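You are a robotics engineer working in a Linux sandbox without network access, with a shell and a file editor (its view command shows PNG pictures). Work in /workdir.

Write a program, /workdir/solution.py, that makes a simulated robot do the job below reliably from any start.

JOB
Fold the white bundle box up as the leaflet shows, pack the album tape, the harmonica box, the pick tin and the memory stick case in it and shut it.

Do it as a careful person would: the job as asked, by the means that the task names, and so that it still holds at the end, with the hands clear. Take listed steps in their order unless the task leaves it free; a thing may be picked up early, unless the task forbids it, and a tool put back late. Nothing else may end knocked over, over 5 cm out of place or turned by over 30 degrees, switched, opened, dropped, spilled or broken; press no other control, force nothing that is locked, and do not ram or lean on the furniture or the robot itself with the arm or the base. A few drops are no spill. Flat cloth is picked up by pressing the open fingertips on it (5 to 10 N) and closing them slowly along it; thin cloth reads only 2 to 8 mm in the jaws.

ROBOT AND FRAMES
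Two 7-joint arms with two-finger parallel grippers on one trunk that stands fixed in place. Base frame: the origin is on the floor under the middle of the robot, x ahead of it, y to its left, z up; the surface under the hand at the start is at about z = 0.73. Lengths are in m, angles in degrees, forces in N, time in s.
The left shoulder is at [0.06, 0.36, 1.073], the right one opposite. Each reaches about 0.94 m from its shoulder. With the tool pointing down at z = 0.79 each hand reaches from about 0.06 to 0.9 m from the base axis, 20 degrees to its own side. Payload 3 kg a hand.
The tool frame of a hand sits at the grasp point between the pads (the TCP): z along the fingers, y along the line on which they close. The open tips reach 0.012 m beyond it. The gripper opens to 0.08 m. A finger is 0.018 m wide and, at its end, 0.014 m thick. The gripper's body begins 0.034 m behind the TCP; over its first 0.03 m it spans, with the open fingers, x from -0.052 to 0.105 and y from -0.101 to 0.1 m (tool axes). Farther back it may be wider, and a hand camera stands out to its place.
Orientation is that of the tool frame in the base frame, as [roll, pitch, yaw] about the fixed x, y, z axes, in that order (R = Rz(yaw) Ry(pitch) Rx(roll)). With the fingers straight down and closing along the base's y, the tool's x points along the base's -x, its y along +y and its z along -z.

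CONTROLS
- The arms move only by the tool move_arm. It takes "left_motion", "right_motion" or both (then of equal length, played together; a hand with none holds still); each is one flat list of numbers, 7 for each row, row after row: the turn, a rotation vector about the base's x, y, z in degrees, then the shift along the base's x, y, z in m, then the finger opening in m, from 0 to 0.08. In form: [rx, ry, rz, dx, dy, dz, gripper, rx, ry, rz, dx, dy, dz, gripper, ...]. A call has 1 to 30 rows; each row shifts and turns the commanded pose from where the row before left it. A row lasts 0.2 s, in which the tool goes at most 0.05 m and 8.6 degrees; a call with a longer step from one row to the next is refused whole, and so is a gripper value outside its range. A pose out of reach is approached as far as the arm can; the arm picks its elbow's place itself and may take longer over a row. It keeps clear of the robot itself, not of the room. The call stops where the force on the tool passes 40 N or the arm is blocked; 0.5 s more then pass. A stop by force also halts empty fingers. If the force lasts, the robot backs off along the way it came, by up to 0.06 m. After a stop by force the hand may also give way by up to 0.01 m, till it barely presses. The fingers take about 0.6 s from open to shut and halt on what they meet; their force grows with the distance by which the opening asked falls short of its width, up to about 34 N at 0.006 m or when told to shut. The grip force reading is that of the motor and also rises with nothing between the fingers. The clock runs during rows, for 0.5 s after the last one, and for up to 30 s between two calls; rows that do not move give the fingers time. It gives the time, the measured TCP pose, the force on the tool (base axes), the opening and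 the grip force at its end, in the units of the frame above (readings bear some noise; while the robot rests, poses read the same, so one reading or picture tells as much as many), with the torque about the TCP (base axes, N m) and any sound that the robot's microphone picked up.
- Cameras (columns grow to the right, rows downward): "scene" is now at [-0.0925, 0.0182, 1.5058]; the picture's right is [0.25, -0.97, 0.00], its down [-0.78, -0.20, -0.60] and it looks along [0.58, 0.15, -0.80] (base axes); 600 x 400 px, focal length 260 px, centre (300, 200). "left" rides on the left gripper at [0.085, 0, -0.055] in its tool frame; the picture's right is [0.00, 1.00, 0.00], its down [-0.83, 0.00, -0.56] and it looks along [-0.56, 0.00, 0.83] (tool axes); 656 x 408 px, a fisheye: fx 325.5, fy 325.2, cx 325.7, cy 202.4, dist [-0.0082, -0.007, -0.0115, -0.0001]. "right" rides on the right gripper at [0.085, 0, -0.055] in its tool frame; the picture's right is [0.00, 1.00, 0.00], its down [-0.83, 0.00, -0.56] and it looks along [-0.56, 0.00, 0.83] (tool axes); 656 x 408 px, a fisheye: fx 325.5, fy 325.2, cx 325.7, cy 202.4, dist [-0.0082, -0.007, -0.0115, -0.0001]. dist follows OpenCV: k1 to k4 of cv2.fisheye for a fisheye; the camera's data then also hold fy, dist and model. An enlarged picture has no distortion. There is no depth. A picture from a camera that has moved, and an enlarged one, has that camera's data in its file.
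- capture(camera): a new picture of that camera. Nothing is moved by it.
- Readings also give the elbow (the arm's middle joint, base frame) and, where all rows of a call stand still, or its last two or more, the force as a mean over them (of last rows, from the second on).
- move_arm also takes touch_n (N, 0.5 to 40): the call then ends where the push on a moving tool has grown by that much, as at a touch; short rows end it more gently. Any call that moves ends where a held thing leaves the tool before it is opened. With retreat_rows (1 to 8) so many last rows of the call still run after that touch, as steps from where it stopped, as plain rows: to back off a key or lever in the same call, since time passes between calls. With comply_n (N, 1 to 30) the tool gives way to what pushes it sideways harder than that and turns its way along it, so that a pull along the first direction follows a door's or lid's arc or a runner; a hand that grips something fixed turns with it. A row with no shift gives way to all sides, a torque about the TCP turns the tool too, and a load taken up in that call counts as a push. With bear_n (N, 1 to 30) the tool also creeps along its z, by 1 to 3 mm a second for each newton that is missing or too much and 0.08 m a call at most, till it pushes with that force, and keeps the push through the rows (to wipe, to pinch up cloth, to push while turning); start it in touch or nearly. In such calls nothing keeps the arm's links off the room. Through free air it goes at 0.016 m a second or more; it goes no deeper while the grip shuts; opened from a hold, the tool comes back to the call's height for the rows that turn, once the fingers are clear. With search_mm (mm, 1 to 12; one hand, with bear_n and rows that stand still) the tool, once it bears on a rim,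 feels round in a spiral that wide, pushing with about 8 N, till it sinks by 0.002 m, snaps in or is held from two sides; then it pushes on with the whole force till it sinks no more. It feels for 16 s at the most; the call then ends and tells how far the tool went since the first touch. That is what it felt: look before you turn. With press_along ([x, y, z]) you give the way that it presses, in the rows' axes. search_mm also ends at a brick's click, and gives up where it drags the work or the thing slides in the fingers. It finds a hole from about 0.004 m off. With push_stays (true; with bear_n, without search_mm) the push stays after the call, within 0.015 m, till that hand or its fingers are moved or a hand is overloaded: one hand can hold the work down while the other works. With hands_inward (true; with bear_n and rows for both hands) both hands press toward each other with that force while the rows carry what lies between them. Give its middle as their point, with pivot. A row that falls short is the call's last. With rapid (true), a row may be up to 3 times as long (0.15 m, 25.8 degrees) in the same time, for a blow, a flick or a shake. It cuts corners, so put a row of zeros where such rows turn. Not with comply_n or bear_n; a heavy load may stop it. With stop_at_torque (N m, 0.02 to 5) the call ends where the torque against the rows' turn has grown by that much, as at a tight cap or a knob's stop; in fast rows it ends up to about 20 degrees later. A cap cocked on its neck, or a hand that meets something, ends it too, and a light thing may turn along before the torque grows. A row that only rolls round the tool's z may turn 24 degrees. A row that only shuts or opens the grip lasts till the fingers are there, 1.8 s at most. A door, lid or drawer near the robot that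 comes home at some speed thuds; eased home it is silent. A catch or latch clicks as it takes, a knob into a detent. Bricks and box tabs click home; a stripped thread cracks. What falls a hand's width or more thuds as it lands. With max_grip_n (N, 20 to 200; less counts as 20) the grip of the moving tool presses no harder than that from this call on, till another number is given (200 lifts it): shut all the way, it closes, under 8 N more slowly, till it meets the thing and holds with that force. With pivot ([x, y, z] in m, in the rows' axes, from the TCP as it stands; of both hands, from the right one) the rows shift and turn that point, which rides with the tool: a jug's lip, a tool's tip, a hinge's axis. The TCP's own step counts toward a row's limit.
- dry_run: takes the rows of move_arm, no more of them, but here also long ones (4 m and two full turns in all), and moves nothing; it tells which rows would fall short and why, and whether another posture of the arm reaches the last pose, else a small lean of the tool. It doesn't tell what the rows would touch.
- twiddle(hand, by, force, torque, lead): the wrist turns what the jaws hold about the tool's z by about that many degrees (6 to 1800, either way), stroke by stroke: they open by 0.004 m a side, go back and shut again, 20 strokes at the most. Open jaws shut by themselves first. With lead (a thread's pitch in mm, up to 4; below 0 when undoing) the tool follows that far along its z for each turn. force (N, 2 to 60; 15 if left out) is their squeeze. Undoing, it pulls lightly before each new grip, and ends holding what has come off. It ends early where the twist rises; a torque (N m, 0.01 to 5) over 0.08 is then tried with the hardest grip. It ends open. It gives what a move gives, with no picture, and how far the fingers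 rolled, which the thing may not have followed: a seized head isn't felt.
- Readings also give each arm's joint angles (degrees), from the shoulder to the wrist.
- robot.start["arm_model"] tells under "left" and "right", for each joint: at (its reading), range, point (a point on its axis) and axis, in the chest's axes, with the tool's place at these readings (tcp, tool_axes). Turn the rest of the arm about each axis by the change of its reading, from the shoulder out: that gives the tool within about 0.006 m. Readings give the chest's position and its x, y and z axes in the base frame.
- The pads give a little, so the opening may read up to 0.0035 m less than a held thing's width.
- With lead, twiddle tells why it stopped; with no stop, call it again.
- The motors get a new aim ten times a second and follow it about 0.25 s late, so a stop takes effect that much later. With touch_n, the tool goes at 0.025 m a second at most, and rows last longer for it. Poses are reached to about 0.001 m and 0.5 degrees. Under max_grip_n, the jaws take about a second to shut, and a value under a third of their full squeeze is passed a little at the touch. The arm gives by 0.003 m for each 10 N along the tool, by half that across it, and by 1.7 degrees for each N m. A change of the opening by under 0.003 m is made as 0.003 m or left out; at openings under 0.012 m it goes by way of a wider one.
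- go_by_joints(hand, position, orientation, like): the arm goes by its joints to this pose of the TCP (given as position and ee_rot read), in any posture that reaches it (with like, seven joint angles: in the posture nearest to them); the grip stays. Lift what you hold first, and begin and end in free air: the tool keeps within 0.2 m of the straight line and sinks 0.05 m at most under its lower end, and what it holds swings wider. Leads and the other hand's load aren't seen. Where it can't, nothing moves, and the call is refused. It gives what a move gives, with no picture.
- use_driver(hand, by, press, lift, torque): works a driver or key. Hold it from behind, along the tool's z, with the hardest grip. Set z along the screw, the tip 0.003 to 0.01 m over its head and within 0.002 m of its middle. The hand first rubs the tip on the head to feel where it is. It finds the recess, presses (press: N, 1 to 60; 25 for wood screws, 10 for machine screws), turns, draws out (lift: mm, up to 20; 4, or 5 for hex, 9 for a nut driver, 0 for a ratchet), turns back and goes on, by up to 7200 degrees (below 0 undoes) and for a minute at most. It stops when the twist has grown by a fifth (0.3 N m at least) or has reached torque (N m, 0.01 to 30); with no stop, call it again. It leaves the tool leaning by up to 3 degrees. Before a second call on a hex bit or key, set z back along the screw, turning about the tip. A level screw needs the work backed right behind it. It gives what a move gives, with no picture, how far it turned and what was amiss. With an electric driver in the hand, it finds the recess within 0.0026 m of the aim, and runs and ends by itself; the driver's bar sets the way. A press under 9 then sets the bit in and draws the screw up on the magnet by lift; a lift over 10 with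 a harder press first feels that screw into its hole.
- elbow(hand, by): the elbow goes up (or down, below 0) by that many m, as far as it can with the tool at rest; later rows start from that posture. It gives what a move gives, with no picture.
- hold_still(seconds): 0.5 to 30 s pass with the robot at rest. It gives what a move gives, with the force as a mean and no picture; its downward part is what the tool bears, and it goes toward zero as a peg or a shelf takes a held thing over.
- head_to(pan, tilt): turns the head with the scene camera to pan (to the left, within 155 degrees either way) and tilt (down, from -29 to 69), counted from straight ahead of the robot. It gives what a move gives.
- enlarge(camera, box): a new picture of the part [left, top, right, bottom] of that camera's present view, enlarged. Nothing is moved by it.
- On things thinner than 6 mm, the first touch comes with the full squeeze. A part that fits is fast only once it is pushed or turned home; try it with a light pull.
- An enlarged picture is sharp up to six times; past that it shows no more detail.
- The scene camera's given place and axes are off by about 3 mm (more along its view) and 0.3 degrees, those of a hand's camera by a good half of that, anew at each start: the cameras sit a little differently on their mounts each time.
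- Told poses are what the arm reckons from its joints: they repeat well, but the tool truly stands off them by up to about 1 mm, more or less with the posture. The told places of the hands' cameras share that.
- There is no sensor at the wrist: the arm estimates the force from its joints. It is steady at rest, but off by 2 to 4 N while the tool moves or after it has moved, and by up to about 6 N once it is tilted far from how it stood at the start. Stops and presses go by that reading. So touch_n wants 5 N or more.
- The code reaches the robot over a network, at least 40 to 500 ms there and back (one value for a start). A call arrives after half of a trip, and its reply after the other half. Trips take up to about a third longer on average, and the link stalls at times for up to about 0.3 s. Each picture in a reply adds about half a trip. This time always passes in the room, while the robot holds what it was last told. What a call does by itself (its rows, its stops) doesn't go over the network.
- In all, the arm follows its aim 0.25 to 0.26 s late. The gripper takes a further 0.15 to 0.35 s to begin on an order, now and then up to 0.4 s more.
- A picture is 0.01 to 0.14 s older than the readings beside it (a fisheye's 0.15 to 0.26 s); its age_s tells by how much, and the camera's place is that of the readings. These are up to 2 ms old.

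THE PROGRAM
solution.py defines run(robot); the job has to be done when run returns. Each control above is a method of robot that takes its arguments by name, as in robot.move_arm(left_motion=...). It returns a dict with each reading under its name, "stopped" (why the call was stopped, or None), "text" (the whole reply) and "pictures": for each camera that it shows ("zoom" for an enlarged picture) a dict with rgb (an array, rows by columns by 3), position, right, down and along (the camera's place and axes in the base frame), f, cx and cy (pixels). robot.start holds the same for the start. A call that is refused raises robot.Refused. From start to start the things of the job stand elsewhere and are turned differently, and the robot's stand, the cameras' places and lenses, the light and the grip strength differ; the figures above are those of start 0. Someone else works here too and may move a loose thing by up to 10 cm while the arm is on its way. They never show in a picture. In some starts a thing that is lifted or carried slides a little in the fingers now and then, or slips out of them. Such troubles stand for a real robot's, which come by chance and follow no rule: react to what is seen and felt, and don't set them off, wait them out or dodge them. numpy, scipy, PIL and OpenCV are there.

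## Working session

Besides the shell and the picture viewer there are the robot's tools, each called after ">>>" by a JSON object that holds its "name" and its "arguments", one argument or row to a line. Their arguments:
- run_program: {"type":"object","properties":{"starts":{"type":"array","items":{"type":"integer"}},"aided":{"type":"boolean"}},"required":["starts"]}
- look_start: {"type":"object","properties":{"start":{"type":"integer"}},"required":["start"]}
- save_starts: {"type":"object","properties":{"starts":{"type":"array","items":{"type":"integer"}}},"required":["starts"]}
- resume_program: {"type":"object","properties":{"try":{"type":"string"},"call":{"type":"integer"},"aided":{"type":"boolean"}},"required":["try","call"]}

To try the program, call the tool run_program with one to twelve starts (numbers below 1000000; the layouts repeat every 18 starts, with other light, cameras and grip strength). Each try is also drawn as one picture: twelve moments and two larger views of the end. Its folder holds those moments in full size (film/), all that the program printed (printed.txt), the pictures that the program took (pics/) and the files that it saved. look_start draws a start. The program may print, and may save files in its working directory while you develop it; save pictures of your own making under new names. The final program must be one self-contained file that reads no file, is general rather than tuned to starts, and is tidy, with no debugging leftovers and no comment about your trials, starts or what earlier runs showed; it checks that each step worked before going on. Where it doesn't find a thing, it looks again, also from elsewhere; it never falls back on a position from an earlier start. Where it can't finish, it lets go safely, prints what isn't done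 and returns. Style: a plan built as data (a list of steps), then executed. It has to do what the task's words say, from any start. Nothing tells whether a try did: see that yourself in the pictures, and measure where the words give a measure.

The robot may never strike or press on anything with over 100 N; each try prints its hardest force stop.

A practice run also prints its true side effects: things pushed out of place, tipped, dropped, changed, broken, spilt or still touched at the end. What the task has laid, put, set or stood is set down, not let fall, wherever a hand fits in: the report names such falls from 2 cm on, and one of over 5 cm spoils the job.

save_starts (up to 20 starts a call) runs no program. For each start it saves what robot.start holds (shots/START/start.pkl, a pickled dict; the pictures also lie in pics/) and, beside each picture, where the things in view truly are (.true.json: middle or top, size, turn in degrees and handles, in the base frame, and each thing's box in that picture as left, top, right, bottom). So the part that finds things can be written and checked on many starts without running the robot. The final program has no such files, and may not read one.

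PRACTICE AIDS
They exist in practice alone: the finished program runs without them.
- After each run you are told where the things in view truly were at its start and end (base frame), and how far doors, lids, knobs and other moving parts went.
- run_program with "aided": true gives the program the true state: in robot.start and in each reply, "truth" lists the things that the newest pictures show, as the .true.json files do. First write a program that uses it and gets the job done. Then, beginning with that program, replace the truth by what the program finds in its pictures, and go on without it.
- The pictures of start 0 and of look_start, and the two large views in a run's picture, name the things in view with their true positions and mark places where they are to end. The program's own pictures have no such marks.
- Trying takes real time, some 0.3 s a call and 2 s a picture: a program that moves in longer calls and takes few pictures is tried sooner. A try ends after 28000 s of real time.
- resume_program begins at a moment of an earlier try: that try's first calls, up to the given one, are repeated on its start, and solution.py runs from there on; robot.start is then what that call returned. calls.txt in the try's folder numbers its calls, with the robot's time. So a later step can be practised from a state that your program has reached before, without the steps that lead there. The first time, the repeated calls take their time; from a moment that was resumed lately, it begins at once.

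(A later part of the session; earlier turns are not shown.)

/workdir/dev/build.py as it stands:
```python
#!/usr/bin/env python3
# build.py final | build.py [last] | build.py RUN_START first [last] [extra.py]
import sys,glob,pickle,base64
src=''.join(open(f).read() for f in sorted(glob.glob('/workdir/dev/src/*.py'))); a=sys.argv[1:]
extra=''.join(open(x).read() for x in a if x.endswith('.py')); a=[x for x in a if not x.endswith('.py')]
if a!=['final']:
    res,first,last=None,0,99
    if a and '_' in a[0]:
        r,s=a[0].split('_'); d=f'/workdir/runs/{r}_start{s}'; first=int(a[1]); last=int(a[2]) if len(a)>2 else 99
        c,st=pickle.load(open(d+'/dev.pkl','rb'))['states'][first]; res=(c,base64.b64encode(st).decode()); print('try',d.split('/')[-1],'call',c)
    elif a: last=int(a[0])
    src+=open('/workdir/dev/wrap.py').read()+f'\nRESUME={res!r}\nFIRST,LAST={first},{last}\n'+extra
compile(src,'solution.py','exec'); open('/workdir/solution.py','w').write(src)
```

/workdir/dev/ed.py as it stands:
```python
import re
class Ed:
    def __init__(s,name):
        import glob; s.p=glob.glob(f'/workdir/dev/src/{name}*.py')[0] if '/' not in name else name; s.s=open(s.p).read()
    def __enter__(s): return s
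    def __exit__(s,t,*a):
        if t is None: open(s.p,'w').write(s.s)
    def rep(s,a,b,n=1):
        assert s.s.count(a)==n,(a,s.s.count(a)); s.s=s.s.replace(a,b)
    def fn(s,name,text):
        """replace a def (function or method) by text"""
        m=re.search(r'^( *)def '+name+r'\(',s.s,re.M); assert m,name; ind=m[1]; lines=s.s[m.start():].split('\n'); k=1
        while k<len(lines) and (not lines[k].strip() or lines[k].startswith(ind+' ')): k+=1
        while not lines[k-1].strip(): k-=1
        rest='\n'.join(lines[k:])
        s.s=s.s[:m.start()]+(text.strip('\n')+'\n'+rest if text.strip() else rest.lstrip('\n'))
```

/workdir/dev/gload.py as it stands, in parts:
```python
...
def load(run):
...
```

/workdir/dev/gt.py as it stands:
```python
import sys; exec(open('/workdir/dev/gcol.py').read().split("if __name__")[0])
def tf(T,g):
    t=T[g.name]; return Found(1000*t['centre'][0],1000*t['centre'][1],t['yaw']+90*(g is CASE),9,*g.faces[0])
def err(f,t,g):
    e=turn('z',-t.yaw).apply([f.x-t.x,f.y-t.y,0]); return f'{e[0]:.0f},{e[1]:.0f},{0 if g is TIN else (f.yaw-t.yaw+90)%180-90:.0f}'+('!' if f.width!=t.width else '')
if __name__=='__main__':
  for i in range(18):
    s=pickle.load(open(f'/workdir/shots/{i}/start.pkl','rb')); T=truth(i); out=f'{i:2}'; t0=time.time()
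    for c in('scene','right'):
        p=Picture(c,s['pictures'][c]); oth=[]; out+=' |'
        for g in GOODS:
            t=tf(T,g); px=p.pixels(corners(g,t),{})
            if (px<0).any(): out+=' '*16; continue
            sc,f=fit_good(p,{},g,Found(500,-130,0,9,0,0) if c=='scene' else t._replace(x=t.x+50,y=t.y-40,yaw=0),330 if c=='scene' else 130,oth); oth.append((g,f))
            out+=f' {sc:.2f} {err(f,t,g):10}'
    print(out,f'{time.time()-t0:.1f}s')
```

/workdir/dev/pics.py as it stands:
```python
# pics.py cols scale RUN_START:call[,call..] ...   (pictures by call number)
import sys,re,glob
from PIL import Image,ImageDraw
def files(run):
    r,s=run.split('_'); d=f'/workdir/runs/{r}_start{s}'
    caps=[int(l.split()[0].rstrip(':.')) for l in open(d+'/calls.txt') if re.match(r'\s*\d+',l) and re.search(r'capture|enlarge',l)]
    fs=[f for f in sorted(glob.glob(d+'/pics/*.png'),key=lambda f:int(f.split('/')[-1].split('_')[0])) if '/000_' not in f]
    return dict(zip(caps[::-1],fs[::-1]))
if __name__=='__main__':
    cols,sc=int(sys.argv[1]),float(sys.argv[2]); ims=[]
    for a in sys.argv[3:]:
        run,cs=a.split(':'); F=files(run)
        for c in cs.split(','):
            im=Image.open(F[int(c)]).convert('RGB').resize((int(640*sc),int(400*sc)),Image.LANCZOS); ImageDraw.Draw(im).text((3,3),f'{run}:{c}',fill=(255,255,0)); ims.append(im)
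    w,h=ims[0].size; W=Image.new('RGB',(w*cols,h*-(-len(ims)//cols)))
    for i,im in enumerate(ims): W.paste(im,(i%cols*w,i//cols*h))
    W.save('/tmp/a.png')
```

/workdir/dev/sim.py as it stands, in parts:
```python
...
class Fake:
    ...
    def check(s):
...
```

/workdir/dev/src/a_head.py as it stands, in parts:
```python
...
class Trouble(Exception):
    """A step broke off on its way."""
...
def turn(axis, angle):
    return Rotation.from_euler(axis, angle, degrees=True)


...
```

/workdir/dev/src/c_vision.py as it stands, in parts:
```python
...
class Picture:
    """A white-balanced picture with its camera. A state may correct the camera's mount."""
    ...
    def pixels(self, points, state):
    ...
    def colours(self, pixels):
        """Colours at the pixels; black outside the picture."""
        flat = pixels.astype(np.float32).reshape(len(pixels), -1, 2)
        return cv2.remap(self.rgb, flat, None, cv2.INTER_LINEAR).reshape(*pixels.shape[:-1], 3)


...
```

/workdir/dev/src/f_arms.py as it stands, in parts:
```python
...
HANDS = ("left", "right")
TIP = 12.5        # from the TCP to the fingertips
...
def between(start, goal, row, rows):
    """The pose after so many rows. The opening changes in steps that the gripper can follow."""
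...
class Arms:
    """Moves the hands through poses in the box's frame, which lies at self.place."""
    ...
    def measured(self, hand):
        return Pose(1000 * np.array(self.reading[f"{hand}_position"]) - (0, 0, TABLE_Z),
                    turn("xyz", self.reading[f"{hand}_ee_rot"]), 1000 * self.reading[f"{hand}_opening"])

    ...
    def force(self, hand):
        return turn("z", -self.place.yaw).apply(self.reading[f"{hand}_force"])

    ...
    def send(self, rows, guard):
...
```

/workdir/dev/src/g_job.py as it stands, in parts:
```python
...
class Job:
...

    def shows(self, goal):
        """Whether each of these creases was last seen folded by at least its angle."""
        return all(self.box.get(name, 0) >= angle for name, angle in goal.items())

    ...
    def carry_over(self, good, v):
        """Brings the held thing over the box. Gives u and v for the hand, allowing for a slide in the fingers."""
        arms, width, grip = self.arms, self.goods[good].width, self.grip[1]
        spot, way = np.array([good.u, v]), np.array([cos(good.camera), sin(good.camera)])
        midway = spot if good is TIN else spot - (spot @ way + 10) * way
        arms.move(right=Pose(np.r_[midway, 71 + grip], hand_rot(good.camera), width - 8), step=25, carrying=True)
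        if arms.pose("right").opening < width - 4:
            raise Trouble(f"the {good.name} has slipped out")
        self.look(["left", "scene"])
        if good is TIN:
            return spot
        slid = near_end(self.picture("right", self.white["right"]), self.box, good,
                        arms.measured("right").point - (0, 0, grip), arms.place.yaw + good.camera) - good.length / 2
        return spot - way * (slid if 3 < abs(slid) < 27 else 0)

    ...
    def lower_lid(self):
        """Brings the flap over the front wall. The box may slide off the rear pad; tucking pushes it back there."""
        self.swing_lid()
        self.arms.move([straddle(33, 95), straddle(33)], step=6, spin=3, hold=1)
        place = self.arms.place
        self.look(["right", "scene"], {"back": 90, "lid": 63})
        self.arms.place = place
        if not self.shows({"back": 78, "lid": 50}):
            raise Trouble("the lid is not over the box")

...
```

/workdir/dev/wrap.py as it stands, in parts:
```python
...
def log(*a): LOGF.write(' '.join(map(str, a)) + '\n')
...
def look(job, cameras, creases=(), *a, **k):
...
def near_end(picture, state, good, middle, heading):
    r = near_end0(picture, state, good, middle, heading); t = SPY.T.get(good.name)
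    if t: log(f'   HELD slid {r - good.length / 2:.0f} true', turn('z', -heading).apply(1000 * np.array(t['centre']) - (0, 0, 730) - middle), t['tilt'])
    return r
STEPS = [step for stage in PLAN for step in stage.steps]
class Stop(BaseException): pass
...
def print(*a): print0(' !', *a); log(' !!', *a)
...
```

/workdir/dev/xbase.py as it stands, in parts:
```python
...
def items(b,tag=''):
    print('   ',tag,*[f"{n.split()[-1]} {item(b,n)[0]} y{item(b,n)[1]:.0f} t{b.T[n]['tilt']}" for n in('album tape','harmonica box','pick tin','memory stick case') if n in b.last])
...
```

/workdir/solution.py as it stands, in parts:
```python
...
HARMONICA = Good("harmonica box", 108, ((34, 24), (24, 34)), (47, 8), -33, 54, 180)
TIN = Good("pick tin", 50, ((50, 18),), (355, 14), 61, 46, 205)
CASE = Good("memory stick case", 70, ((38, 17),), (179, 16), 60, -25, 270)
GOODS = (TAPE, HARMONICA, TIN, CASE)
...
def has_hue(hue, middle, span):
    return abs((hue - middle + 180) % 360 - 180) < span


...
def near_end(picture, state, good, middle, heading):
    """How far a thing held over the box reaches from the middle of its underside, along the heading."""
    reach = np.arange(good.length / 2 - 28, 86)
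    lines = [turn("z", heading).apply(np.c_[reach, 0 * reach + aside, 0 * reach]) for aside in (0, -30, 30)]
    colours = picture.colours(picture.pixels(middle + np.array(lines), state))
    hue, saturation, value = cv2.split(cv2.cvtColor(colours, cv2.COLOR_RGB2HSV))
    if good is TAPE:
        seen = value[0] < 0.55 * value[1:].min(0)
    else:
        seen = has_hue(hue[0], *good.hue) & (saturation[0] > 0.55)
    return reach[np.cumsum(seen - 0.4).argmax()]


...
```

```bash
cd /workdir/runs; grep -n -A46 "== 7 " 115_start43/log.txt | cut -c1-210 | head -64
```

```text
64:== 7 raise the far side (call 69)
65-   70 move t96.4 l p[173.   27.3  24.7] f[0.9 0.2 0.8] g76.0/0 r p[-178.8  -27.2   15.8] f[0.7 0.2 0.8] g76.0/0 
66-   71 move t98.2 l p[161.4  28.1  18. ] f[1.  0.4 0.1] g76.0/0 r p[-178.   -27.1    9.8] f[-20.3  -3.6  10.2] g76.3/3 
67-   72 move t104.7 l p[84.4 27.6 43.1] f[0.  0.4 1.8] g76.0/0 r p[-177.9  -27.1    9.8] f[-20.   -4.5  11.2] g76.3/2 
68-   73 hold t110.4 l p[84.5 27.7 43.2] f[0.  0.4 1.8] g76.0/0 r p[-177.9  -27.1    9.8] f[-19.9  -4.1  10.7] g76.3/3 
69-   74 move t113.7 l p[155.5  28.8  83.3] f[ 0.3 -0.5  0. ] g76.0/0 r p[-177.9  -27.    63.5] f[ 1.   0.3 -1.7] g76.0/0 
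70-   LOOK n112-9 d0.6 1s 77 err -0.7 1.4 yaw 0.8/1 fs=44~2/16
71- !! raise the far side: the card has sprung back
72-   78 move t116.5 l p[172.8  27.8  25.1] f[ 1.1 -0.2  2.2] g76.0/0 r p[-178.4  -26.9   16.3] f[0.4 1.1 0.4] g76.0/0 
73-   79 move t119.6 l p[149.5  28.8  40.2] f[1.8 0.3 0.2] g76.0/0 r p[-168.4  -27.     6.5] f[-3.7  2.5  0.4] g75.6/0 
74-   80 move t124.9 l p[84.6 29.1 42.8] f[0.8 0.6 1.9] g76.0/0 r p[-168.3  -27.     6.6] f[-2.1  1.2  0.6] g76.0/0 
75-   81 hold t130.6 l p[84.7 29.2 42.9] f[0.9 0.7 1.9] g76.0/0 r p[-168.3  -27.     6.6] f[-1.9  1.2  0.4] g76.0/0 
76-   82 move t133.9 l p[155.6  29.7  84.3] f[ 1.3  0.4 -1.3] g76.0/0 r p[-177.8  -27.6   63.2] f[ 1.3  1.8 -1. ] g76.0/0 
77-   LOOK n102-11 d0.7 1s 85 err -0.7 1.3 yaw 1.3/1 fs=49~1/16
78- !! raise the far side: the card has sprung back
79-   86 move t136.8 l p[172.7  29.5  25.6] f[0.5 0.4 1.9] g76.0/0 r p[-178.3  -27.    15.8] f[ 1.7  0.4 -0.6] g76.0/0 
80-   87 move t140.1 l p[146.6  29.4  43.5] f[ 2.1 -0.2 -0.9] g76.0/0 r p[-167.1  -27.2    6.1] f[ 0.7  1.2 -0.7] g76.0/0 
81-   88 move t145.0 l p[84.8 28.8 42.4] f[2.  1.2 1.7] g76.0/0 r p[-168.3  -27.2    6.2] f[ 1.1  0.6 -1.3] g76.0/0 
82-   89 hold t150.7 l p[84.9 28.7 42.4] f[2.2 1.1 2. ] g76.0/0 r p[-168.3  -27.2    6.2] f[ 1.1  0.7 -1.5] g76.0/0 
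83-   90 move t154.0 l p[155.1  28.6  83.8] f[ 2.1 -0.6 -1.4] g76.0/0 r p[-178.1  -27.6   63.5] f[ 1.1  1.2 -1.4] g76.0/0 
84-   LOOK n90-9 d0.7 0s 93 err -0.6 2.0 yaw 1.7/2 fs=50~1/16
85- !! raise the far side: the card has sprung back
86- @ [] could not raise the far side
87- !! raise the sides: could not raise the far side
88-   94 move t158.8 l p[156.5  25.7  83.6] f[ 1.7 -0.6 -0.3] g76.0/0 r p[-182.5  -27.8  180.9] f[ 1.9  2.  -1.9] g80.0/0 
89-   95 move t161.5 l p[160.   26.1 189.9] f[0.8 1.1 0. ] g79.7/0 r p[-182.4  -27.8  180.7] f[ 2.6  2.  -1.8] g80.0/0 
90-   96 go_b t167.8 l p[ 70.1 249.9 250. ] f[ 1.6  0.5 -0.4] g79.7/0 r p[-182.8  -27.9  180.8] f[ 2.   1.7 -1.1] g80.0/0 
91-   97 move t169.1 l p[ 70.2 250.1 250. ] f[ 1.2 -0.2  0.4] g59.8/0 r p[-182.8  -27.9  180.8] f[ 1.9  1.3 -0.9] g80.0/0 
92-   98 go_b t171.2 l p[ 70.2 250.2 250. ] f[0.8 0.2 0.4] g59.8/0 r p[ -30.7 -128.9  209.9] f[ 1.1  0.9 -0.4] g80.0/0 
93-   99 move t173.3 l p[ 70.2 250.1 250. ] f[0.8 0.2 0.3] g59.8/0 r p[ -29.5 -130.8  210. ] f[ 0.5  2.  -0.4] g59.8/0 
94-   LOOK n274-3 d0.3 7s 102 err -0.4 1.0 yaw 1.6/2 ns=4~3/5 fs=16~1/?
95-== 3 reach the sides (call 102)
96-   103 go_b t188.3 l p[133.4  50.2 100.8] f[0.1 0.5 0.4] g59.8/0 r p[ -29.5 -130.1  210. ] f[2.  1.4 0.1] g59.8/0 
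97-   104 move t189.6 l p[133.4  50.2 100.8] f[0.1 0.4 0.4] g76.0/0 r p[ -29.5 -130.1  210. ] f[2.  1.3 0. ] g59.8/0 
98-   105 go_b t191.7 l p[133.3  50.4 100.8] f[0.4 0.3 0.4] g76.0/0 r p[-143.5  -58.3   97.5] f[1.2 1.7 0.5] g59.8/0 
99-   106 move t192.6 l p[133.4  50.3 100.8] f[0.3 0.3 0.3] g76.0/0 r p[-143.1  -59.5   97.7] f[1.7 1.5 0.5] g59.8/0 
100-   107 move t193.8 l p[133.2  50.1 100.8] f[ 0.5 -0.1  0.8] g76.0/0 r p[-143.7   30.7   63.4] f[ 0.7 -0.1  0. ] g59.8/0 
101-== 4 start the far side's crease (call 107)
102-== 5 start the near side's crease (call 107)
103-   108 move t195.1 l p[136.2  71.6  43.8] f[1.8 0.5 1.2] g79.7/0 r p[-134.4   49.1   45.7] f[ 0.1  0.9 -0.2] g75.0/0 
104-   109 move t196.4 l p[136.5  71.5  17.1] f[2.  0.3 1.7] g79.7/0 r p[-133.9   49.6   20.2] f[ 0.8 -0.  -0.1] g75.0/0 
105-   110 move t197.7 l p[134.8  71.9  14.1] f[ 4.1 -0.7  5.5] g79.7/0 r p[-131.8   49.4   13. ] f[1.2 0.5 0.9] g75.0/0 
106-   111 move t199.6 l p[121.1  72.2  14.2] f[ 9.5 -1.3  3.4] g80.0/1 r p[-119.9   49.7   13.8] f[-6.6  0.1 -0.7] g75.6/4 
107-   112 move t201.3 l p[121.2  72.2  13.7] f[14.5 -1.  20. ] g80.0/1 r p[-119.2   49.8   13.8] f[-12.6   0.7  -0.3] g76.3/7 
108-   113 move t203.4 l p[121.2  72.2  13.7] f[14.8 -1.  19.7] g80.0/1 r p[-117.2   50.    24.3] f[-14.3  -1.5  -1.7] g76.6/8 
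109-   114 move t205.1 l p[121.3  72.2  13.7] f[15.2 -0.9 19.5] g80.0/1 r p[-114.7   50.3   29.7] f[-17.7  -0.9  -0.1] g76.9/9 
110-   115 move t206.8 l p[121.4  72.2  13.7] f[15.5 -0.8 19.5] g80.0/1 r p[-114.3   50.3   30.8] f[-17.3  -0.7   0.1] g76.9/9 
--
119:== 7 raise the far side (call 124)
120-   125 move t221.7 l p[173.   28.2  23.5] f[ 1.5 -1.2  2. ] g76.0/0 r p[-180.8  -29.    13.9] f[1.1 0.9 0.7] g76.0/0 
121-   126 move t223.5 l p[162.7  28.7  16.9] f[ 1.8 -1.1  0.7] g76.0/0 r p[-169.7  -29.3    3.9] f[-0.6  1.3 -0.6] g76.0/0 
122-   127 move t230.2 l p[86.1 27.8 42.5] f[3.  1.3 6.8] g75.6/0 r p[-171.2  -29.4    4.5] f[-2.6  1.3 -0.8] g76.0/0 
123-   128 hold t235.9 l p[86.  27.7 42.4] f[4.4 1.8 4.3] g75.6/0 r p[-171.3  -29.3    4.3] f[-2.1  0.8 -0.3] g76.0/0 
124-   129 move t239.3 l p[156.1  27.6  82.4] f[1.4 1.  0.1] g76.0/0 r p[-179.9  -29.6   61.8] f[ 0.4  0.9 -0.8] g76.0/0 
125-   LOOK n146-0 d0.8 1s 132 err -0.7 0.6 yaw 1.9/2 fs=77~1/77
126-== 8 raise the near side (call 132)
127-   133 move t242.4 l p[145.   27.5  26.9] f[0.  0.8 1.9] g76.0/0 r p[-180.   -29.2   13.2] f[1.5 1.4 0.5] g76.0/0 
128-   134 move t245.1 l p[115.2  28.3  18.1] f[ 4.7  0.  -0.2] g76.0/0 r p[-171.4  -29.2    4.8] f[-4.   0.6 -1.1] g76.0/0 
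129-   135 move t251.8 l p[116.6  28.8  17.3] f[ 7.3  1.9 -0.6] g75.6/0 r p[-95.7 -26.8  36.6] f[-8.9 -1.5  9.6] g76.0/0 
130-   136 hold t257.4 l p[116.5  28.8  17.5] f[ 6.1  2.  -0.1] g75.6/0 r p[-94.4 -26.8  35.3] f[-6.4  0.5  6.9] g76.0/0 
131-   137 move t260.7 l p[144.2  28.7  73.9] f[ 0.1  1.5 -0.6] g76.0/0 r p[-162.6  -28.9   71.4] f[ 0.2  0.7 -1. ] g76.0/0 
132-   LOOK n173-1 d0.6 0s 140 err 0.1 0.3 yaw 2.1/2 ns=81~1/83
133-== 9 hold the floor down (call 140)
134-   141 move t263.7 l p[145.2  28.1 122.1] f[ 1.1 -0.1  1.3] g76.0/0 r p[-127.4 -121.5  101.8] f[ 1.2  1.6 -0.6] g59.8/0 
```

```bash
cd /workdir/runs; sed -n '59,63p;114,118p' 115_start43/log.txt | cut -c1-520; grep -c "out of reach" 115_start*/log.txt; grep -h "out of reach" 115_start*/log.txt | cut -c1-30,120-420 | head
```

```text
   64 move t88.5 l p[137.2  71.9  21.2] f[-1.1  0.5  0.2] g79.7/0 r p[-140.4   49.7   17.6] f[1.6 0.4 0.6] g75.0/0 
   65 move t89.6 l p[137.   72.2  53.8] f[-0.4 -0.3  0.3] g79.7/0 r p[-140.5   50.1   46.2] f[ 1.3  0.1 -0.9] g75.0/0 
   LOOK n120-0 d0.5 1s 68 err -0.6 0.9 yaw 1.0/1 ns=6~2/6
== 6 turn the hands (call 68)
   69 move t95.1 l p[179.6  27.7  83. ] f[ 0.1  0.6 -0.2] g76.0/0 r p[-178.6  -27.1   48.9] f[ 1.1  0.7 -0.9] g76.0/0 
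   119 move t213.7 l p[136.9  72.3  21.3] f[-0.3 -0.4 -0.6] g79.7/0 r p[-142.4   48.4   16.4] f[ 2.3  1.1 -0.2] g75.0/0 
   120 move t214.8 l p[136.2  72.3  52.8] f[ 2.6 -0.3 -0.4] g79.7/0 r p[-142.3   48.3   44.4] f[ 1.1  0.9 -1.2] g75.0/0 
   LOOK n98-0 d0.5 1s 123 err 0.1 1.0 yaw 1.6/2 ns=10~2/11
== 6 turn the hands (call 123)
   124 move t220.4 l p[180.2  28.5  82.2] f[-0.3  1.4  0.5] g76.0/0 r p[-180.3  -29.2   46. ] f[ 0.7  1.5 -1. ] g76.0/0 
115_start21/log.txt:0
115_start24/log.txt:0
115_start27/log.txt:0
115_start29/log.txt:0
115_start31/log.txt:0
115_start32/log.txt:0
115_start37/log.txt:0
115_start40/log.txt:0
115_start43/log.txt:0
```

```bash
cd /workdir/runs/115_start43; ls; sed -n '66,73p' calls.txt | cut -c1-400; python3 - <<'E'
import pickle,numpy as np
d=pickle.load(open('dev.pkl','rb'))
for c,r in d['joints']:
    if c in (65,69,70,71,74,78,79,124,125,126): print(c, r['right_position'], r['right_ee_rot'], r['right_joint angles'], r['right_elbow'])
print({k:v for k,v in pickle.loads(d['states'][6][1]).items() if k in ('stations',)})
a=pickle.loads(d['states'][7][1])['arms']; print(a)
E
```

```text
calls.txt
dev.pkl
film
film.png
log.txt
pics
printed.txt
solution.py
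66 90.1 s capture
67 90.3 s capture
68 90.7 s capture
69 95.1 s move_arm
70 96.4 s move_arm
71 98.2 s move_arm
72 104.7 s move_arm
73 110.4 s hold_still
65 [0.2803, 0.3065, 0.7762] [-176.3, -0.1, -89.1] [61.9, 50.6, 12.1, 88.5, -19.4, 42.0, -6.7] [0.184, -0.0908, 1.211]
69 [0.2402, 0.2277, 0.7789] [179.9, 0.0, -178.9] [75.8, 37.7, -2.9, 111.5, 3.5, 30.8, 69.5] [0.127, -0.1101, 1.2729]
70 [0.24, 0.2276, 0.7458] [180.0, -0.1, -178.7] [75.4, 42.1, -2.4, 109.8, 3.5, 28.2, 69.3] [0.1318, -0.0969, 1.2519]
71 [0.2408, 0.2277, 0.7398] [-179.2, -0.5, -179.3] [75.2, 43.1, -2.3, 108.7, 3.8, 29.2, 69.5] [0.1341, -0.094, 1.247]
74 [0.2409, 0.2278, 0.7935] [180.0, -0.1, -178.7] [75.6, 35.9, -2.7, 111.8, 3.0, 32.4, 69.6] [0.126, -0.1171, 1.2809]
78 [0.2293, 0.2289, 0.7463] [180.0, -0.1, -178.7] [76.2, 41.8, -2.1, 110.2, 3.1, 28.1, 70.6] [0.128, -0.0961, 1.253]
79 [0.2393, 0.2289, 0.7365] [179.9, -0.1, -178.8] [75.1, 43.4, -2.0, 109.1, 3.2, 27.5, 69.6] [0.1341, -0.093, 1.2458]
124 [0.2236, 0.2257, 0.776] [-180.0, 0.4, -178.7] [78.4, 37.3, -3.8, 112.9, 3.9, 29.8, 70.7] [0.1169, -0.109, 1.2741]
125 [0.2231, 0.2259, 0.7439] [180.0, -0.1, -178.6] [77.5, 41.7, -2.9, 111.1, 4.4, 27.4, 70.0] [0.1231, -0.096, 1.254]
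126 [0.2342, 0.2259, 0.7339] [180.0, -0.1, -178.6] [76.4, 43.3, -2.8, 109.9, 4.4, 26.9, 69.0] [0.1291, -0.0922, 1.2458]
{'stations': {'fold': (np.float64(417.0), np.float64(256.0), np.float64(2.0)), 'wings': (np.float64(500.0), np.float64(160.0), np.float64(23.0)), 'pack': (np.float64(501.0), np.float64(141.0), 5)}}
{'place': (np.float64(418.34062309316255), np.float64(257.89461754496716), np.float64(0.9983256663601447)), 'told': {'left': (array([597.17558171, 289.01521665,  83.09735889]), array([-8.70661767e-03,  9.99352901e-01, -3.04041789e-04, -3.48981723e-02]), np.float64(76.0)), 'right': (array([246.28934079, 226.89222965,  57.54695233]), array([-8.71189488e-03,  9.99958624e-01,  2.28077396e-05,  2.61789154e-03]), np.float64(76.0))}, 'aims': {'left': (array([597.17558171, 289.01521665,  83.09735889]), array([-8.70661767e-03,  9.99352901e-01, -3.04041789e-04, -3.48981723e-02]), 76), 'right': (array([246.28934079, 226.89222965,  57.54695233]), array([-8.71189488e-03,  9.99958624e-01,  2.28077396e-05,  2.61789154e-03]), 76)}}
```

```bash
cd /workdir/runs; grep -H "HELD" 115_start*/log.txt | cut -c1-90 | awk '{printf "%s | ", $0; if (NR%2==0) print ""}' | sed 's/115_start//g; s/\/log.txt: *HELD//g'; grep -B3 "HELD" 115_start40/log.txt | tail -4 | cut -c1-100; cd ../dev; export OMP_NUM_THREADS=1; python3 pics.py 2 0.8 115_40:300 115_27:326 115_29:386 115_32:317
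```

```text
21 slid -3 true [-2.1 -0.2 33.4] 90 | 21 slid 0 true [ 0.3 -0.2 11.3] 0 | 
21 slid -5 true [-1.9  0.   8.4] 0 | 24 slid -2 true [-1.   0.5 34.9] 90 | 
24 slid 0 true [ 1.1  0.5 11.8] 0 | 27 slid -4 true [-3.1 -0.3 34.5] 90 | 
27 slid -1 true [-0.8 -0.7 12.4] 0 | 27 slid -16 true [-1.9  0.2  8.9] 0 | 
27 slid -15 true [-2.9 -0.   9.1] 0 | 29 slid 0 true [ 0.7  0.4 34.3] 90 | 
29 slid 2 true [ 1.3  0.2 11.1] 0 | 29 slid -14 true [-1.2  0.1  7.7] 0 | 
31 slid -4 true [ 0.6 -0.2 32.9] 90 | 31 slid 1 true [ 2.8 -0.3 11. ] 0 | 
32 slid -1 true [-3.1 -0.7 33.2] 90 | 32 slid -1 true [-2.4 -0.1 12.8] 0 | 
32 slid -5 true [-5.8  0.1  6.7] 0 | 37 slid -4 true [-2.4 -0.5 35.6] 90 | 
37 slid -2 true [-0.5 -0.1 12.2] 0 | 40 slid -1 true [ 1.1  0.9 35.4] 91 | 
40 slid 1 true [ 0.7  1.  12. ] 0 | 40 slid -15 true [-1.2  0.7  8.2] 0 | 
40 slid -14 true [-1.5 -0.3  7.9] 0 | 40 slid -9 true [ 0.9 -0.2  9. ] 0 | 
43 slid -2 true [-0.3  1.4 34.2] 90 | 43 slid 1 true [ 1.4 -0.2 13. ] 0 | 
43 slid -6 true [-2.7  0.5  7.1] 0 |    MOVED 338 memory stick case [-8. 45.  0.] 1.0
   338 move t626.8 l p[ 77.  246.8 250.1] f[ 1.3 -0.2  1.6] g59.8/0 r p[59.6  9.8 90. ] f[-0.5  1.3 
   LOOK n90-8 d0.7 0s 340 err -1.6 1.4 yaw 10.3/8 (top 86/80) (inner 95/99) (back 33/28)
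   HELD slid -9 true [ 0.9 -0.2  9. ] 0
```

View /tmp/a.png

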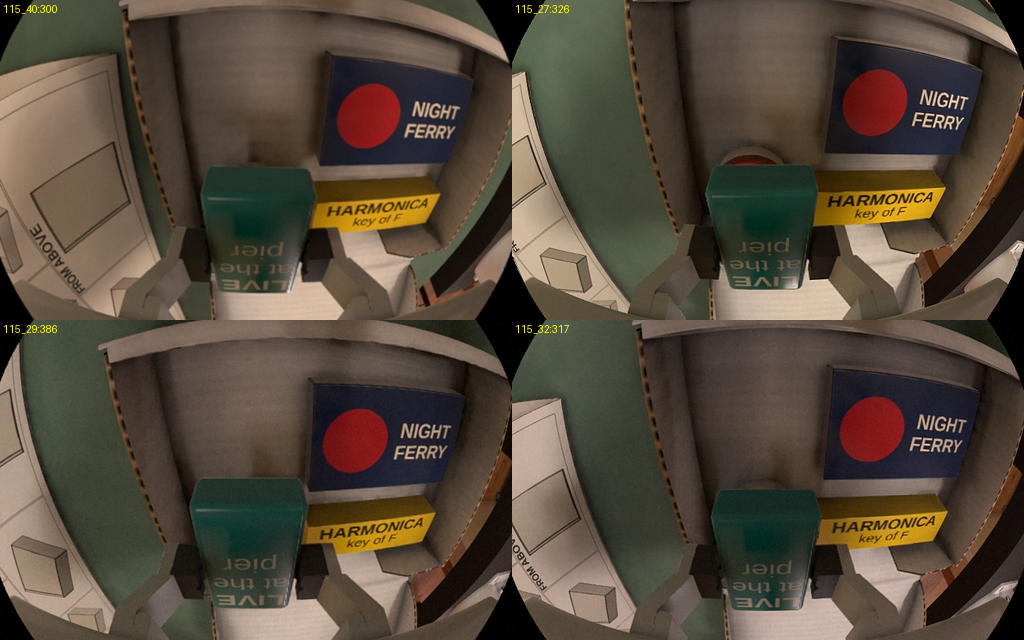

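```bash
cd /workdir/dev; export OMP_NUM_THREADS=1; cat gload.py | head -30; cat > /tmp/ne.py <<'E'
import sys,glob,pickle,json,re
src=''.join(open(f).read() for f in sorted(glob.glob('/workdir/dev/src/*.py'))); exec(src)
from PIL import Image
np.set_printoptions(precision=2,suppress=True,linewidth=200)
for run,call in (('115_start40',300),('115_start27',326),('115_start29',386),('115_start32',317),('115_start21',None)):
    d=pickle.load(open(f'/workdir/runs/{run}/dev.pkl','rb'))
    if not call: continue
    f=glob.glob(f'/workdir/runs/{run}/pics/{call:03d}_right.*'); 
    rgb=np.array(Image.open([x for x in f if not x.endswith('json')][0]).convert('RGB')); data=json.load(open([x for x in f if x.endswith('json') and 'true' not in x][0])); data['rgb']=rgb
    st=pickle.loads(d['states'][33][1]); pic=Picture('right',data,st['white']['right'])
    r=[r for c,r in d['joints'] if c<call][-1]; tcp=1000*np.array(r['right_position'])-(0,0,730); middle=tcp-(0,0,TIP+7.5)
    reach=np.arange(7,45,3); line=turn('z',r['right_ee_rot'][2]).apply(np.c_[reach,0*reach,0*reach])
    col=pic.colours(pic.pixels(middle+line[None],st['box'])); h,s,v=cv2.split(cv2.cvtColor(col,cv2.COLOR_RGB2HSV)); print(run,reach,'\n',h[0].round(),'\n',s[0],'\n',v[0].round())
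E
python3 /tmp/ne.py
```

```text
exec(open('/workdir/dev/gt.py').read().split("if __name__=='__main__':\n  for")[0])
def load(run):
    out=[]; d=pickle.load(open(f'/workdir/runs/{run}/dev.pkl','rb'))
    js={}
    for f in glob.glob(f'/workdir/runs/{run}/pics/*.json'):
        if 'true' not in f: js[f]=json.load(open(f))
    for r in d['fits']:
        c=[f for f in js if r['camera'] in f and np.allclose(js[f]['position'],r['data']['position'],atol=2e-4)]
        if not c: continue
        c=min(c,key=lambda f:abs(int(f.split('/')[-1][:3])-r['call']))
        r['picture']=Picture(r['camera'],{**r['data'],'rgb':np.asarray(Image.open(c[:-4]+'png').convert('RGB'))},r['white']); G={g.name:g for g in GOODS}
        r['good']=G[r['good']]; r['others']=[(G[n],Found(*x)) for n,x in r['others']]; r['guess']=Found(*r['guess']); r['run']=run; out.append(r)
    return outTraceback (most recent call last):
  File "/tmp/ne.py", line 9, in <module>
    rgb=np.array(Image.open([x for x in f if not x.endswith('json')][0]).convert('RGB')); data=json.load(open([x for x in f if x.endswith('json') and 'true' not in x][0])); data['rgb']=rgb
                            ~~~~~~~~~~~~~~~~~~~~~~~~~~~~~~~~~~~~~~~~^^^
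IndexError: list index out of range
```

```bash
cd /workdir/dev; export OMP_NUM_THREADS=1; cat pics.py | head -20; ls ../runs/115_start40/pics | sed -n '1,6p'; ls ../runs/115_start40/pics | wc -l
```

```text
# pics.py cols scale RUN_START:call[,call..] ...   (pictures by call number)
import sys,re,glob
from PIL import Image,ImageDraw
def files(run):
    r,s=run.split('_'); d=f'/workdir/runs/{r}_start{s}'
    caps=[int(l.split()[0].rstrip(':.')) for l in open(d+'/calls.txt') if re.match(r'\s*\d+',l) and re.search(r'capture|enlarge',l)]
    fs=[f for f in sorted(glob.glob(d+'/pics/*.png'),key=lambda f:int(f.split('/')[-1].split('_')[0])) if '/000_' not in f]
    return dict(zip(caps[::-1],fs[::-1]))
if __name__=='__main__':
    cols,sc=int(sys.argv[1]),float(sys.argv[2]); ims=[]
    for a in sys.argv[3:]:
        run,cs=a.split(':'); F=files(run)
        for c in cs.split(','):
            im=Image.open(F[int(c)]).convert('RGB').resize((int(640*sc),int(400*sc)),Image.LANCZOS); ImageDraw.Draw(im).text((3,3),f'{run}:{c}',fill=(255,255,0)); ims.append(im)
    w,h=ims[0].size; W=Image.new('RGB',(w*cols,h*-(-len(ims)//cols)))
    for i,im in enumerate(ims): W.paste(im,(i%cols*w,i//cols*h))
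    W.save('/tmp/a.png')
000_left.json
000_left.png
000_right.json
000_right.png
000_scene.json
000_scene.png
244
```

```bash
cd /workdir/dev; export OMP_NUM_THREADS=1; cat > ne.py <<'E'
import sys,glob,pickle,json,re
sys.path.insert(0,'/workdir/dev'); from pics import files
src=''.join(open(f).read() for f in sorted(glob.glob('/workdir/dev/src/*.py'))); exec(src)
from PIL import Image
np.set_printoptions(precision=2,suppress=True,linewidth=200)
for run in [a for a in sys.argv[1:] if a!='-v']:
    r_,s_=run.split('_'); D=f'/workdir/runs/{r_}_start{s_}'; d=pickle.load(open(D+'/dev.pkl','rb')); F=files(run); L=open(D+'/log.txt').read().split('\n'); step=0; out=run
    for i,l in enumerate(L):
        if l.startswith('=='): step=int(l.split()[1])
        if 'HELD' not in l: continue
        good=GOODS[step-30]; call=int(re.search(r's (\d+) err',L[i-1])[1])+1; f=F[call]
        data=json.load(open(f[:-3]+'json')); data['rgb']=np.array(Image.open(f).convert('RGB'))
        st=pickle.loads(d['states'][step][1]); pic=Picture('right',data,st['white']['right'])
        r=[r for c,r in d['joints'] if c<call][-1]; tcp=1000*np.array(r['right_position'])-(0,0,730); middle=tcp-(0,0,TIP+{30:49,31:11,33:7.5}[step]); hd=r['right_ee_rot'][2]
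        out+=f" | {good.name[:4]} {near_end(pic,st['box'],good,middle,hd)-good.length/2:.0f}/{l.split('[')[1].split()[0]}"
        if '-v' in sys.argv and step==33:
            reach=np.arange(7,48,3); line=turn('z',hd).apply(np.c_[reach,0*reach,0*reach])
            col=pic.colours(pic.pixels(middle+line[None],st['box'])); h,s,v=cv2.split(cv2.cvtColor(col,cv2.COLOR_RGB2HSV)); print(run,reach,'\n',h[0].round(),'\n',s[0],'\n',v[0].round())
    print(out)
E
python3 ne.py -v 115_27 115_29 115_32
```

```text
115_27 [ 7 10 13 16 19 22 25 28 31 34 37 40 43 46] 
 [167. 166. 168. 170. 168. 163. 161. 167. 158.  39.  37.  41.  37.  37.] 
 [0.79 0.71 0.67 0.69 0.58 0.42 0.39 0.37 0.35 0.16 0.13 0.13 0.15 0.18] 
 [56. 57. 61. 64. 69. 59. 58. 58. 61. 70. 91. 91. 95. 96.]
115_27 [ 7 10 13 16 19 22 25 28 31 34 37 40 43 46] 
 [167. 168. 166. 168. 165. 164. 162. 160. 143.  14.  44.  39.  43.  40.] 
 [0.76 0.67 0.68 0.61 0.61 0.49 0.47 0.46 0.28 0.79 0.35 0.29 0.17 0.18] 
 [63. 66. 66. 75. 69. 57. 58. 60. 56. 51. 72. 59. 92. 95.]
115_27 | albu -4/-3.1 | harm -1/-0.8 | memo -16/-1.9 | memo -16/-2.9
115_29 [ 7 10 13 16 19 22 25 28 31 34 37 40 43 46] 
 [177. 173. 177. 174. 173. 170. 172. 167. 175.  27.  30.  32.  32.  31.] 
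 [0.72 0.67 0.63 0.65 0.63 0.51 0.41 0.42 0.39 0.09 0.11 0.11 0.12 0.16] 
 [59. 69. 68. 71. 69. 57. 56. 59. 58. 82. 92. 91. 96. 98.]
115_29 | albu 0/0.7 | harm 2/1.3 | memo -14/-1.2
115_32 [ 7 10 13 16 19 22 25 28 31 34 37 40 43 46] 
 [176. 172. 173. 173. 165. 164. 165. 174. 131.  40.  42.  40.  27.  44.] 
 [0.9  0.73 0.75 0.67 0.59 0.61 0.55 0.55 0.14 0.27 0.15 0.12 0.14 0.16] 
 [46. 53. 53. 53. 53. 48. 51. 49. 54. 61. 57. 67. 79. 87.]
115_32 | albu -1/-3.1 | harm -1/-2.4 | memo -5/-5.8
```

```bash
cd /workdir/dev; export OMP_NUM_THREADS=1; python3 - <<'E'
from ed import Ed
with Ed('e_') as e:
    e.rep("seen = has_hue(hue[0], *good.hue) & (saturation[0] > 0.55)","seen = has_hue(hue[0], good.hue[0], 2 * good.hue[1]) & (saturation[0] > (0.55 if good is HARMONICA else 0.25))")
    e.rep("(355, 14), 61, 46, 205)","(355, 14), 57, 44, 213)")
with Ed('g_') as e:
    e.rep('''    def shows(self, goal):''','''    def check(self, cameras, creases=()):
        """Like look(), where the hands hide too much of the box to better what is known of its place."""
        place = self.arms.place
        self.look(cameras, creases)
        self.arms.place = place

    def shows(self, goal):''')
    e.rep('''        self.look(["left", "scene"])
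        if good is TIN:''','''        self.check(["left", "scene"])
        if good is TIN:''')
    e.rep('''        place = self.arms.place
        self.look(["right", "scene"], {"back": 90, "lid": 63})
        self.arms.place = place
''','''        self.check(["right", "scene"], {"back": 90, "lid": 63})
''')
with Ed('f_') as e:
    e.fn('play','''    def has_strayed(self, hand, aim):
        """Whether a hand stands farther off its aim than the force explains, as after passing close by the trunk."""
        return np.linalg.norm(self.measured(hand).point - aim.point) > 4 + 0.4 * np.linalg.norm(self.force(hand))

    def play(self, rows, carrying, slow, guard):
        """Sends the rows.

        They go on after a near miss, after card has sprung from the fingers, and after one jolt in slow work.
        """
        halts = jolts = 0
        while rows:
            count = int(np.ceil(len(rows) / np.ceil(len(rows) / 30)))
            self.send(rows[:count], guard)
            short = re.search(r"out of reach.*", self.reading["text"])
            stop = self.reading["stopped"] or short and short[0]
            row = min(count, int((re.search(r"row (\\d+)", stop or "") or (0, count))[1])) - 1
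            astray = [hand for hand in HANDS if stop or self.has_strayed(hand, rows[row][hand])]
            self.told = {hand: self.measured(hand)._replace(opening=aim.opening) if hand in astray else aim
                         for hand, aim in rows[row].items()}
            if not astray:
                rows = rows[count:]
                continue
            halts += 1
            if self.reading["stopped"]:
                jolts += "left the tool" not in stop
                harmless, rows = not carrying and jolts <= slow, rows[row:]
            else:
                harmless = all(np.linalg.norm(self.told[hand].point - rows[row][hand].point) < 20 for hand in HANDS)
                rows = rows[row + 1:] or [rows[row]] * (halts == 1)
            if not harmless or halts > 8:
                raise Trouble((stop or "a hand does not get there").split(" (the readings")[0])
            rows[:1] = [{hand: between(self.told[hand], goal[hand], k, 3) for hand in HANDS}
                        for goal in rows[:1] for k in (1, 2, 3)]
''')
s=open('wrap.py').read()
if 'STRAY' not in s:
    s=s.replace("STEPS = [step","""strayed0 = Arms.has_strayed
def has_strayed(arms, hand, aim):
    r = strayed0(arms, hand, aim); m = arms.measured(hand).point - aim.point; f = np.linalg.norm(arms.force(hand))
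    if np.linalg.norm(m) > 2.2 + .3 * f: log('   STRAY', SPY.calls, hand, r, m, round(f))
    return r
Arms.has_strayed = has_strayed
STEPS = [step""")
    open('wrap.py','w').write(s)
E
sed -n '/def has_strayed/,/def send/p' src/f_arms.py | tail -8; python3 ne.py 115_27 115_29 115_32 115_40 115_21 115_43 115_31; python3 build.py
```

```text
                harmless = all(np.linalg.norm(self.told[hand].point - rows[row][hand].point) < 20 for hand in HANDS)
                rows = rows[row + 1:] or [rows[row]] * (halts == 1)
            if not harmless or halts > 8:
                raise Trouble((stop or "a hand does not get there").split(" (the readings")[0])
            rows[:1] = [{hand: between(self.told[hand], goal[hand], k, 3) for hand in HANDS}
                        for goal in rows[:1] for k in (1, 2, 3)]

    def send(self, rows, guard):
115_27 | albu -4/-3.1 | harm -1/-0.8 | memo -4/-1.9 | memo -5/-2.9
115_29 | albu 0/0.7 | harm 2/1.3 | memo -3/-1.2
115_32 | albu -1/-3.1 | harm -1/-2.4 | memo -5/-5.8
115_40 | albu -1/1.1 | harm 1/0.7 | memo -3/-1.2 | memo -4/-1.5 | memo -2/0.9
115_21 | albu -3/-2.1 | harm 0/0.3 | memo -3/-1.9
115_43 | albu -2/-0.3 | harm 1/1.4 | memo -5/-2.7
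115_31 | albu -4/0.6 | harm 1/2.8
```

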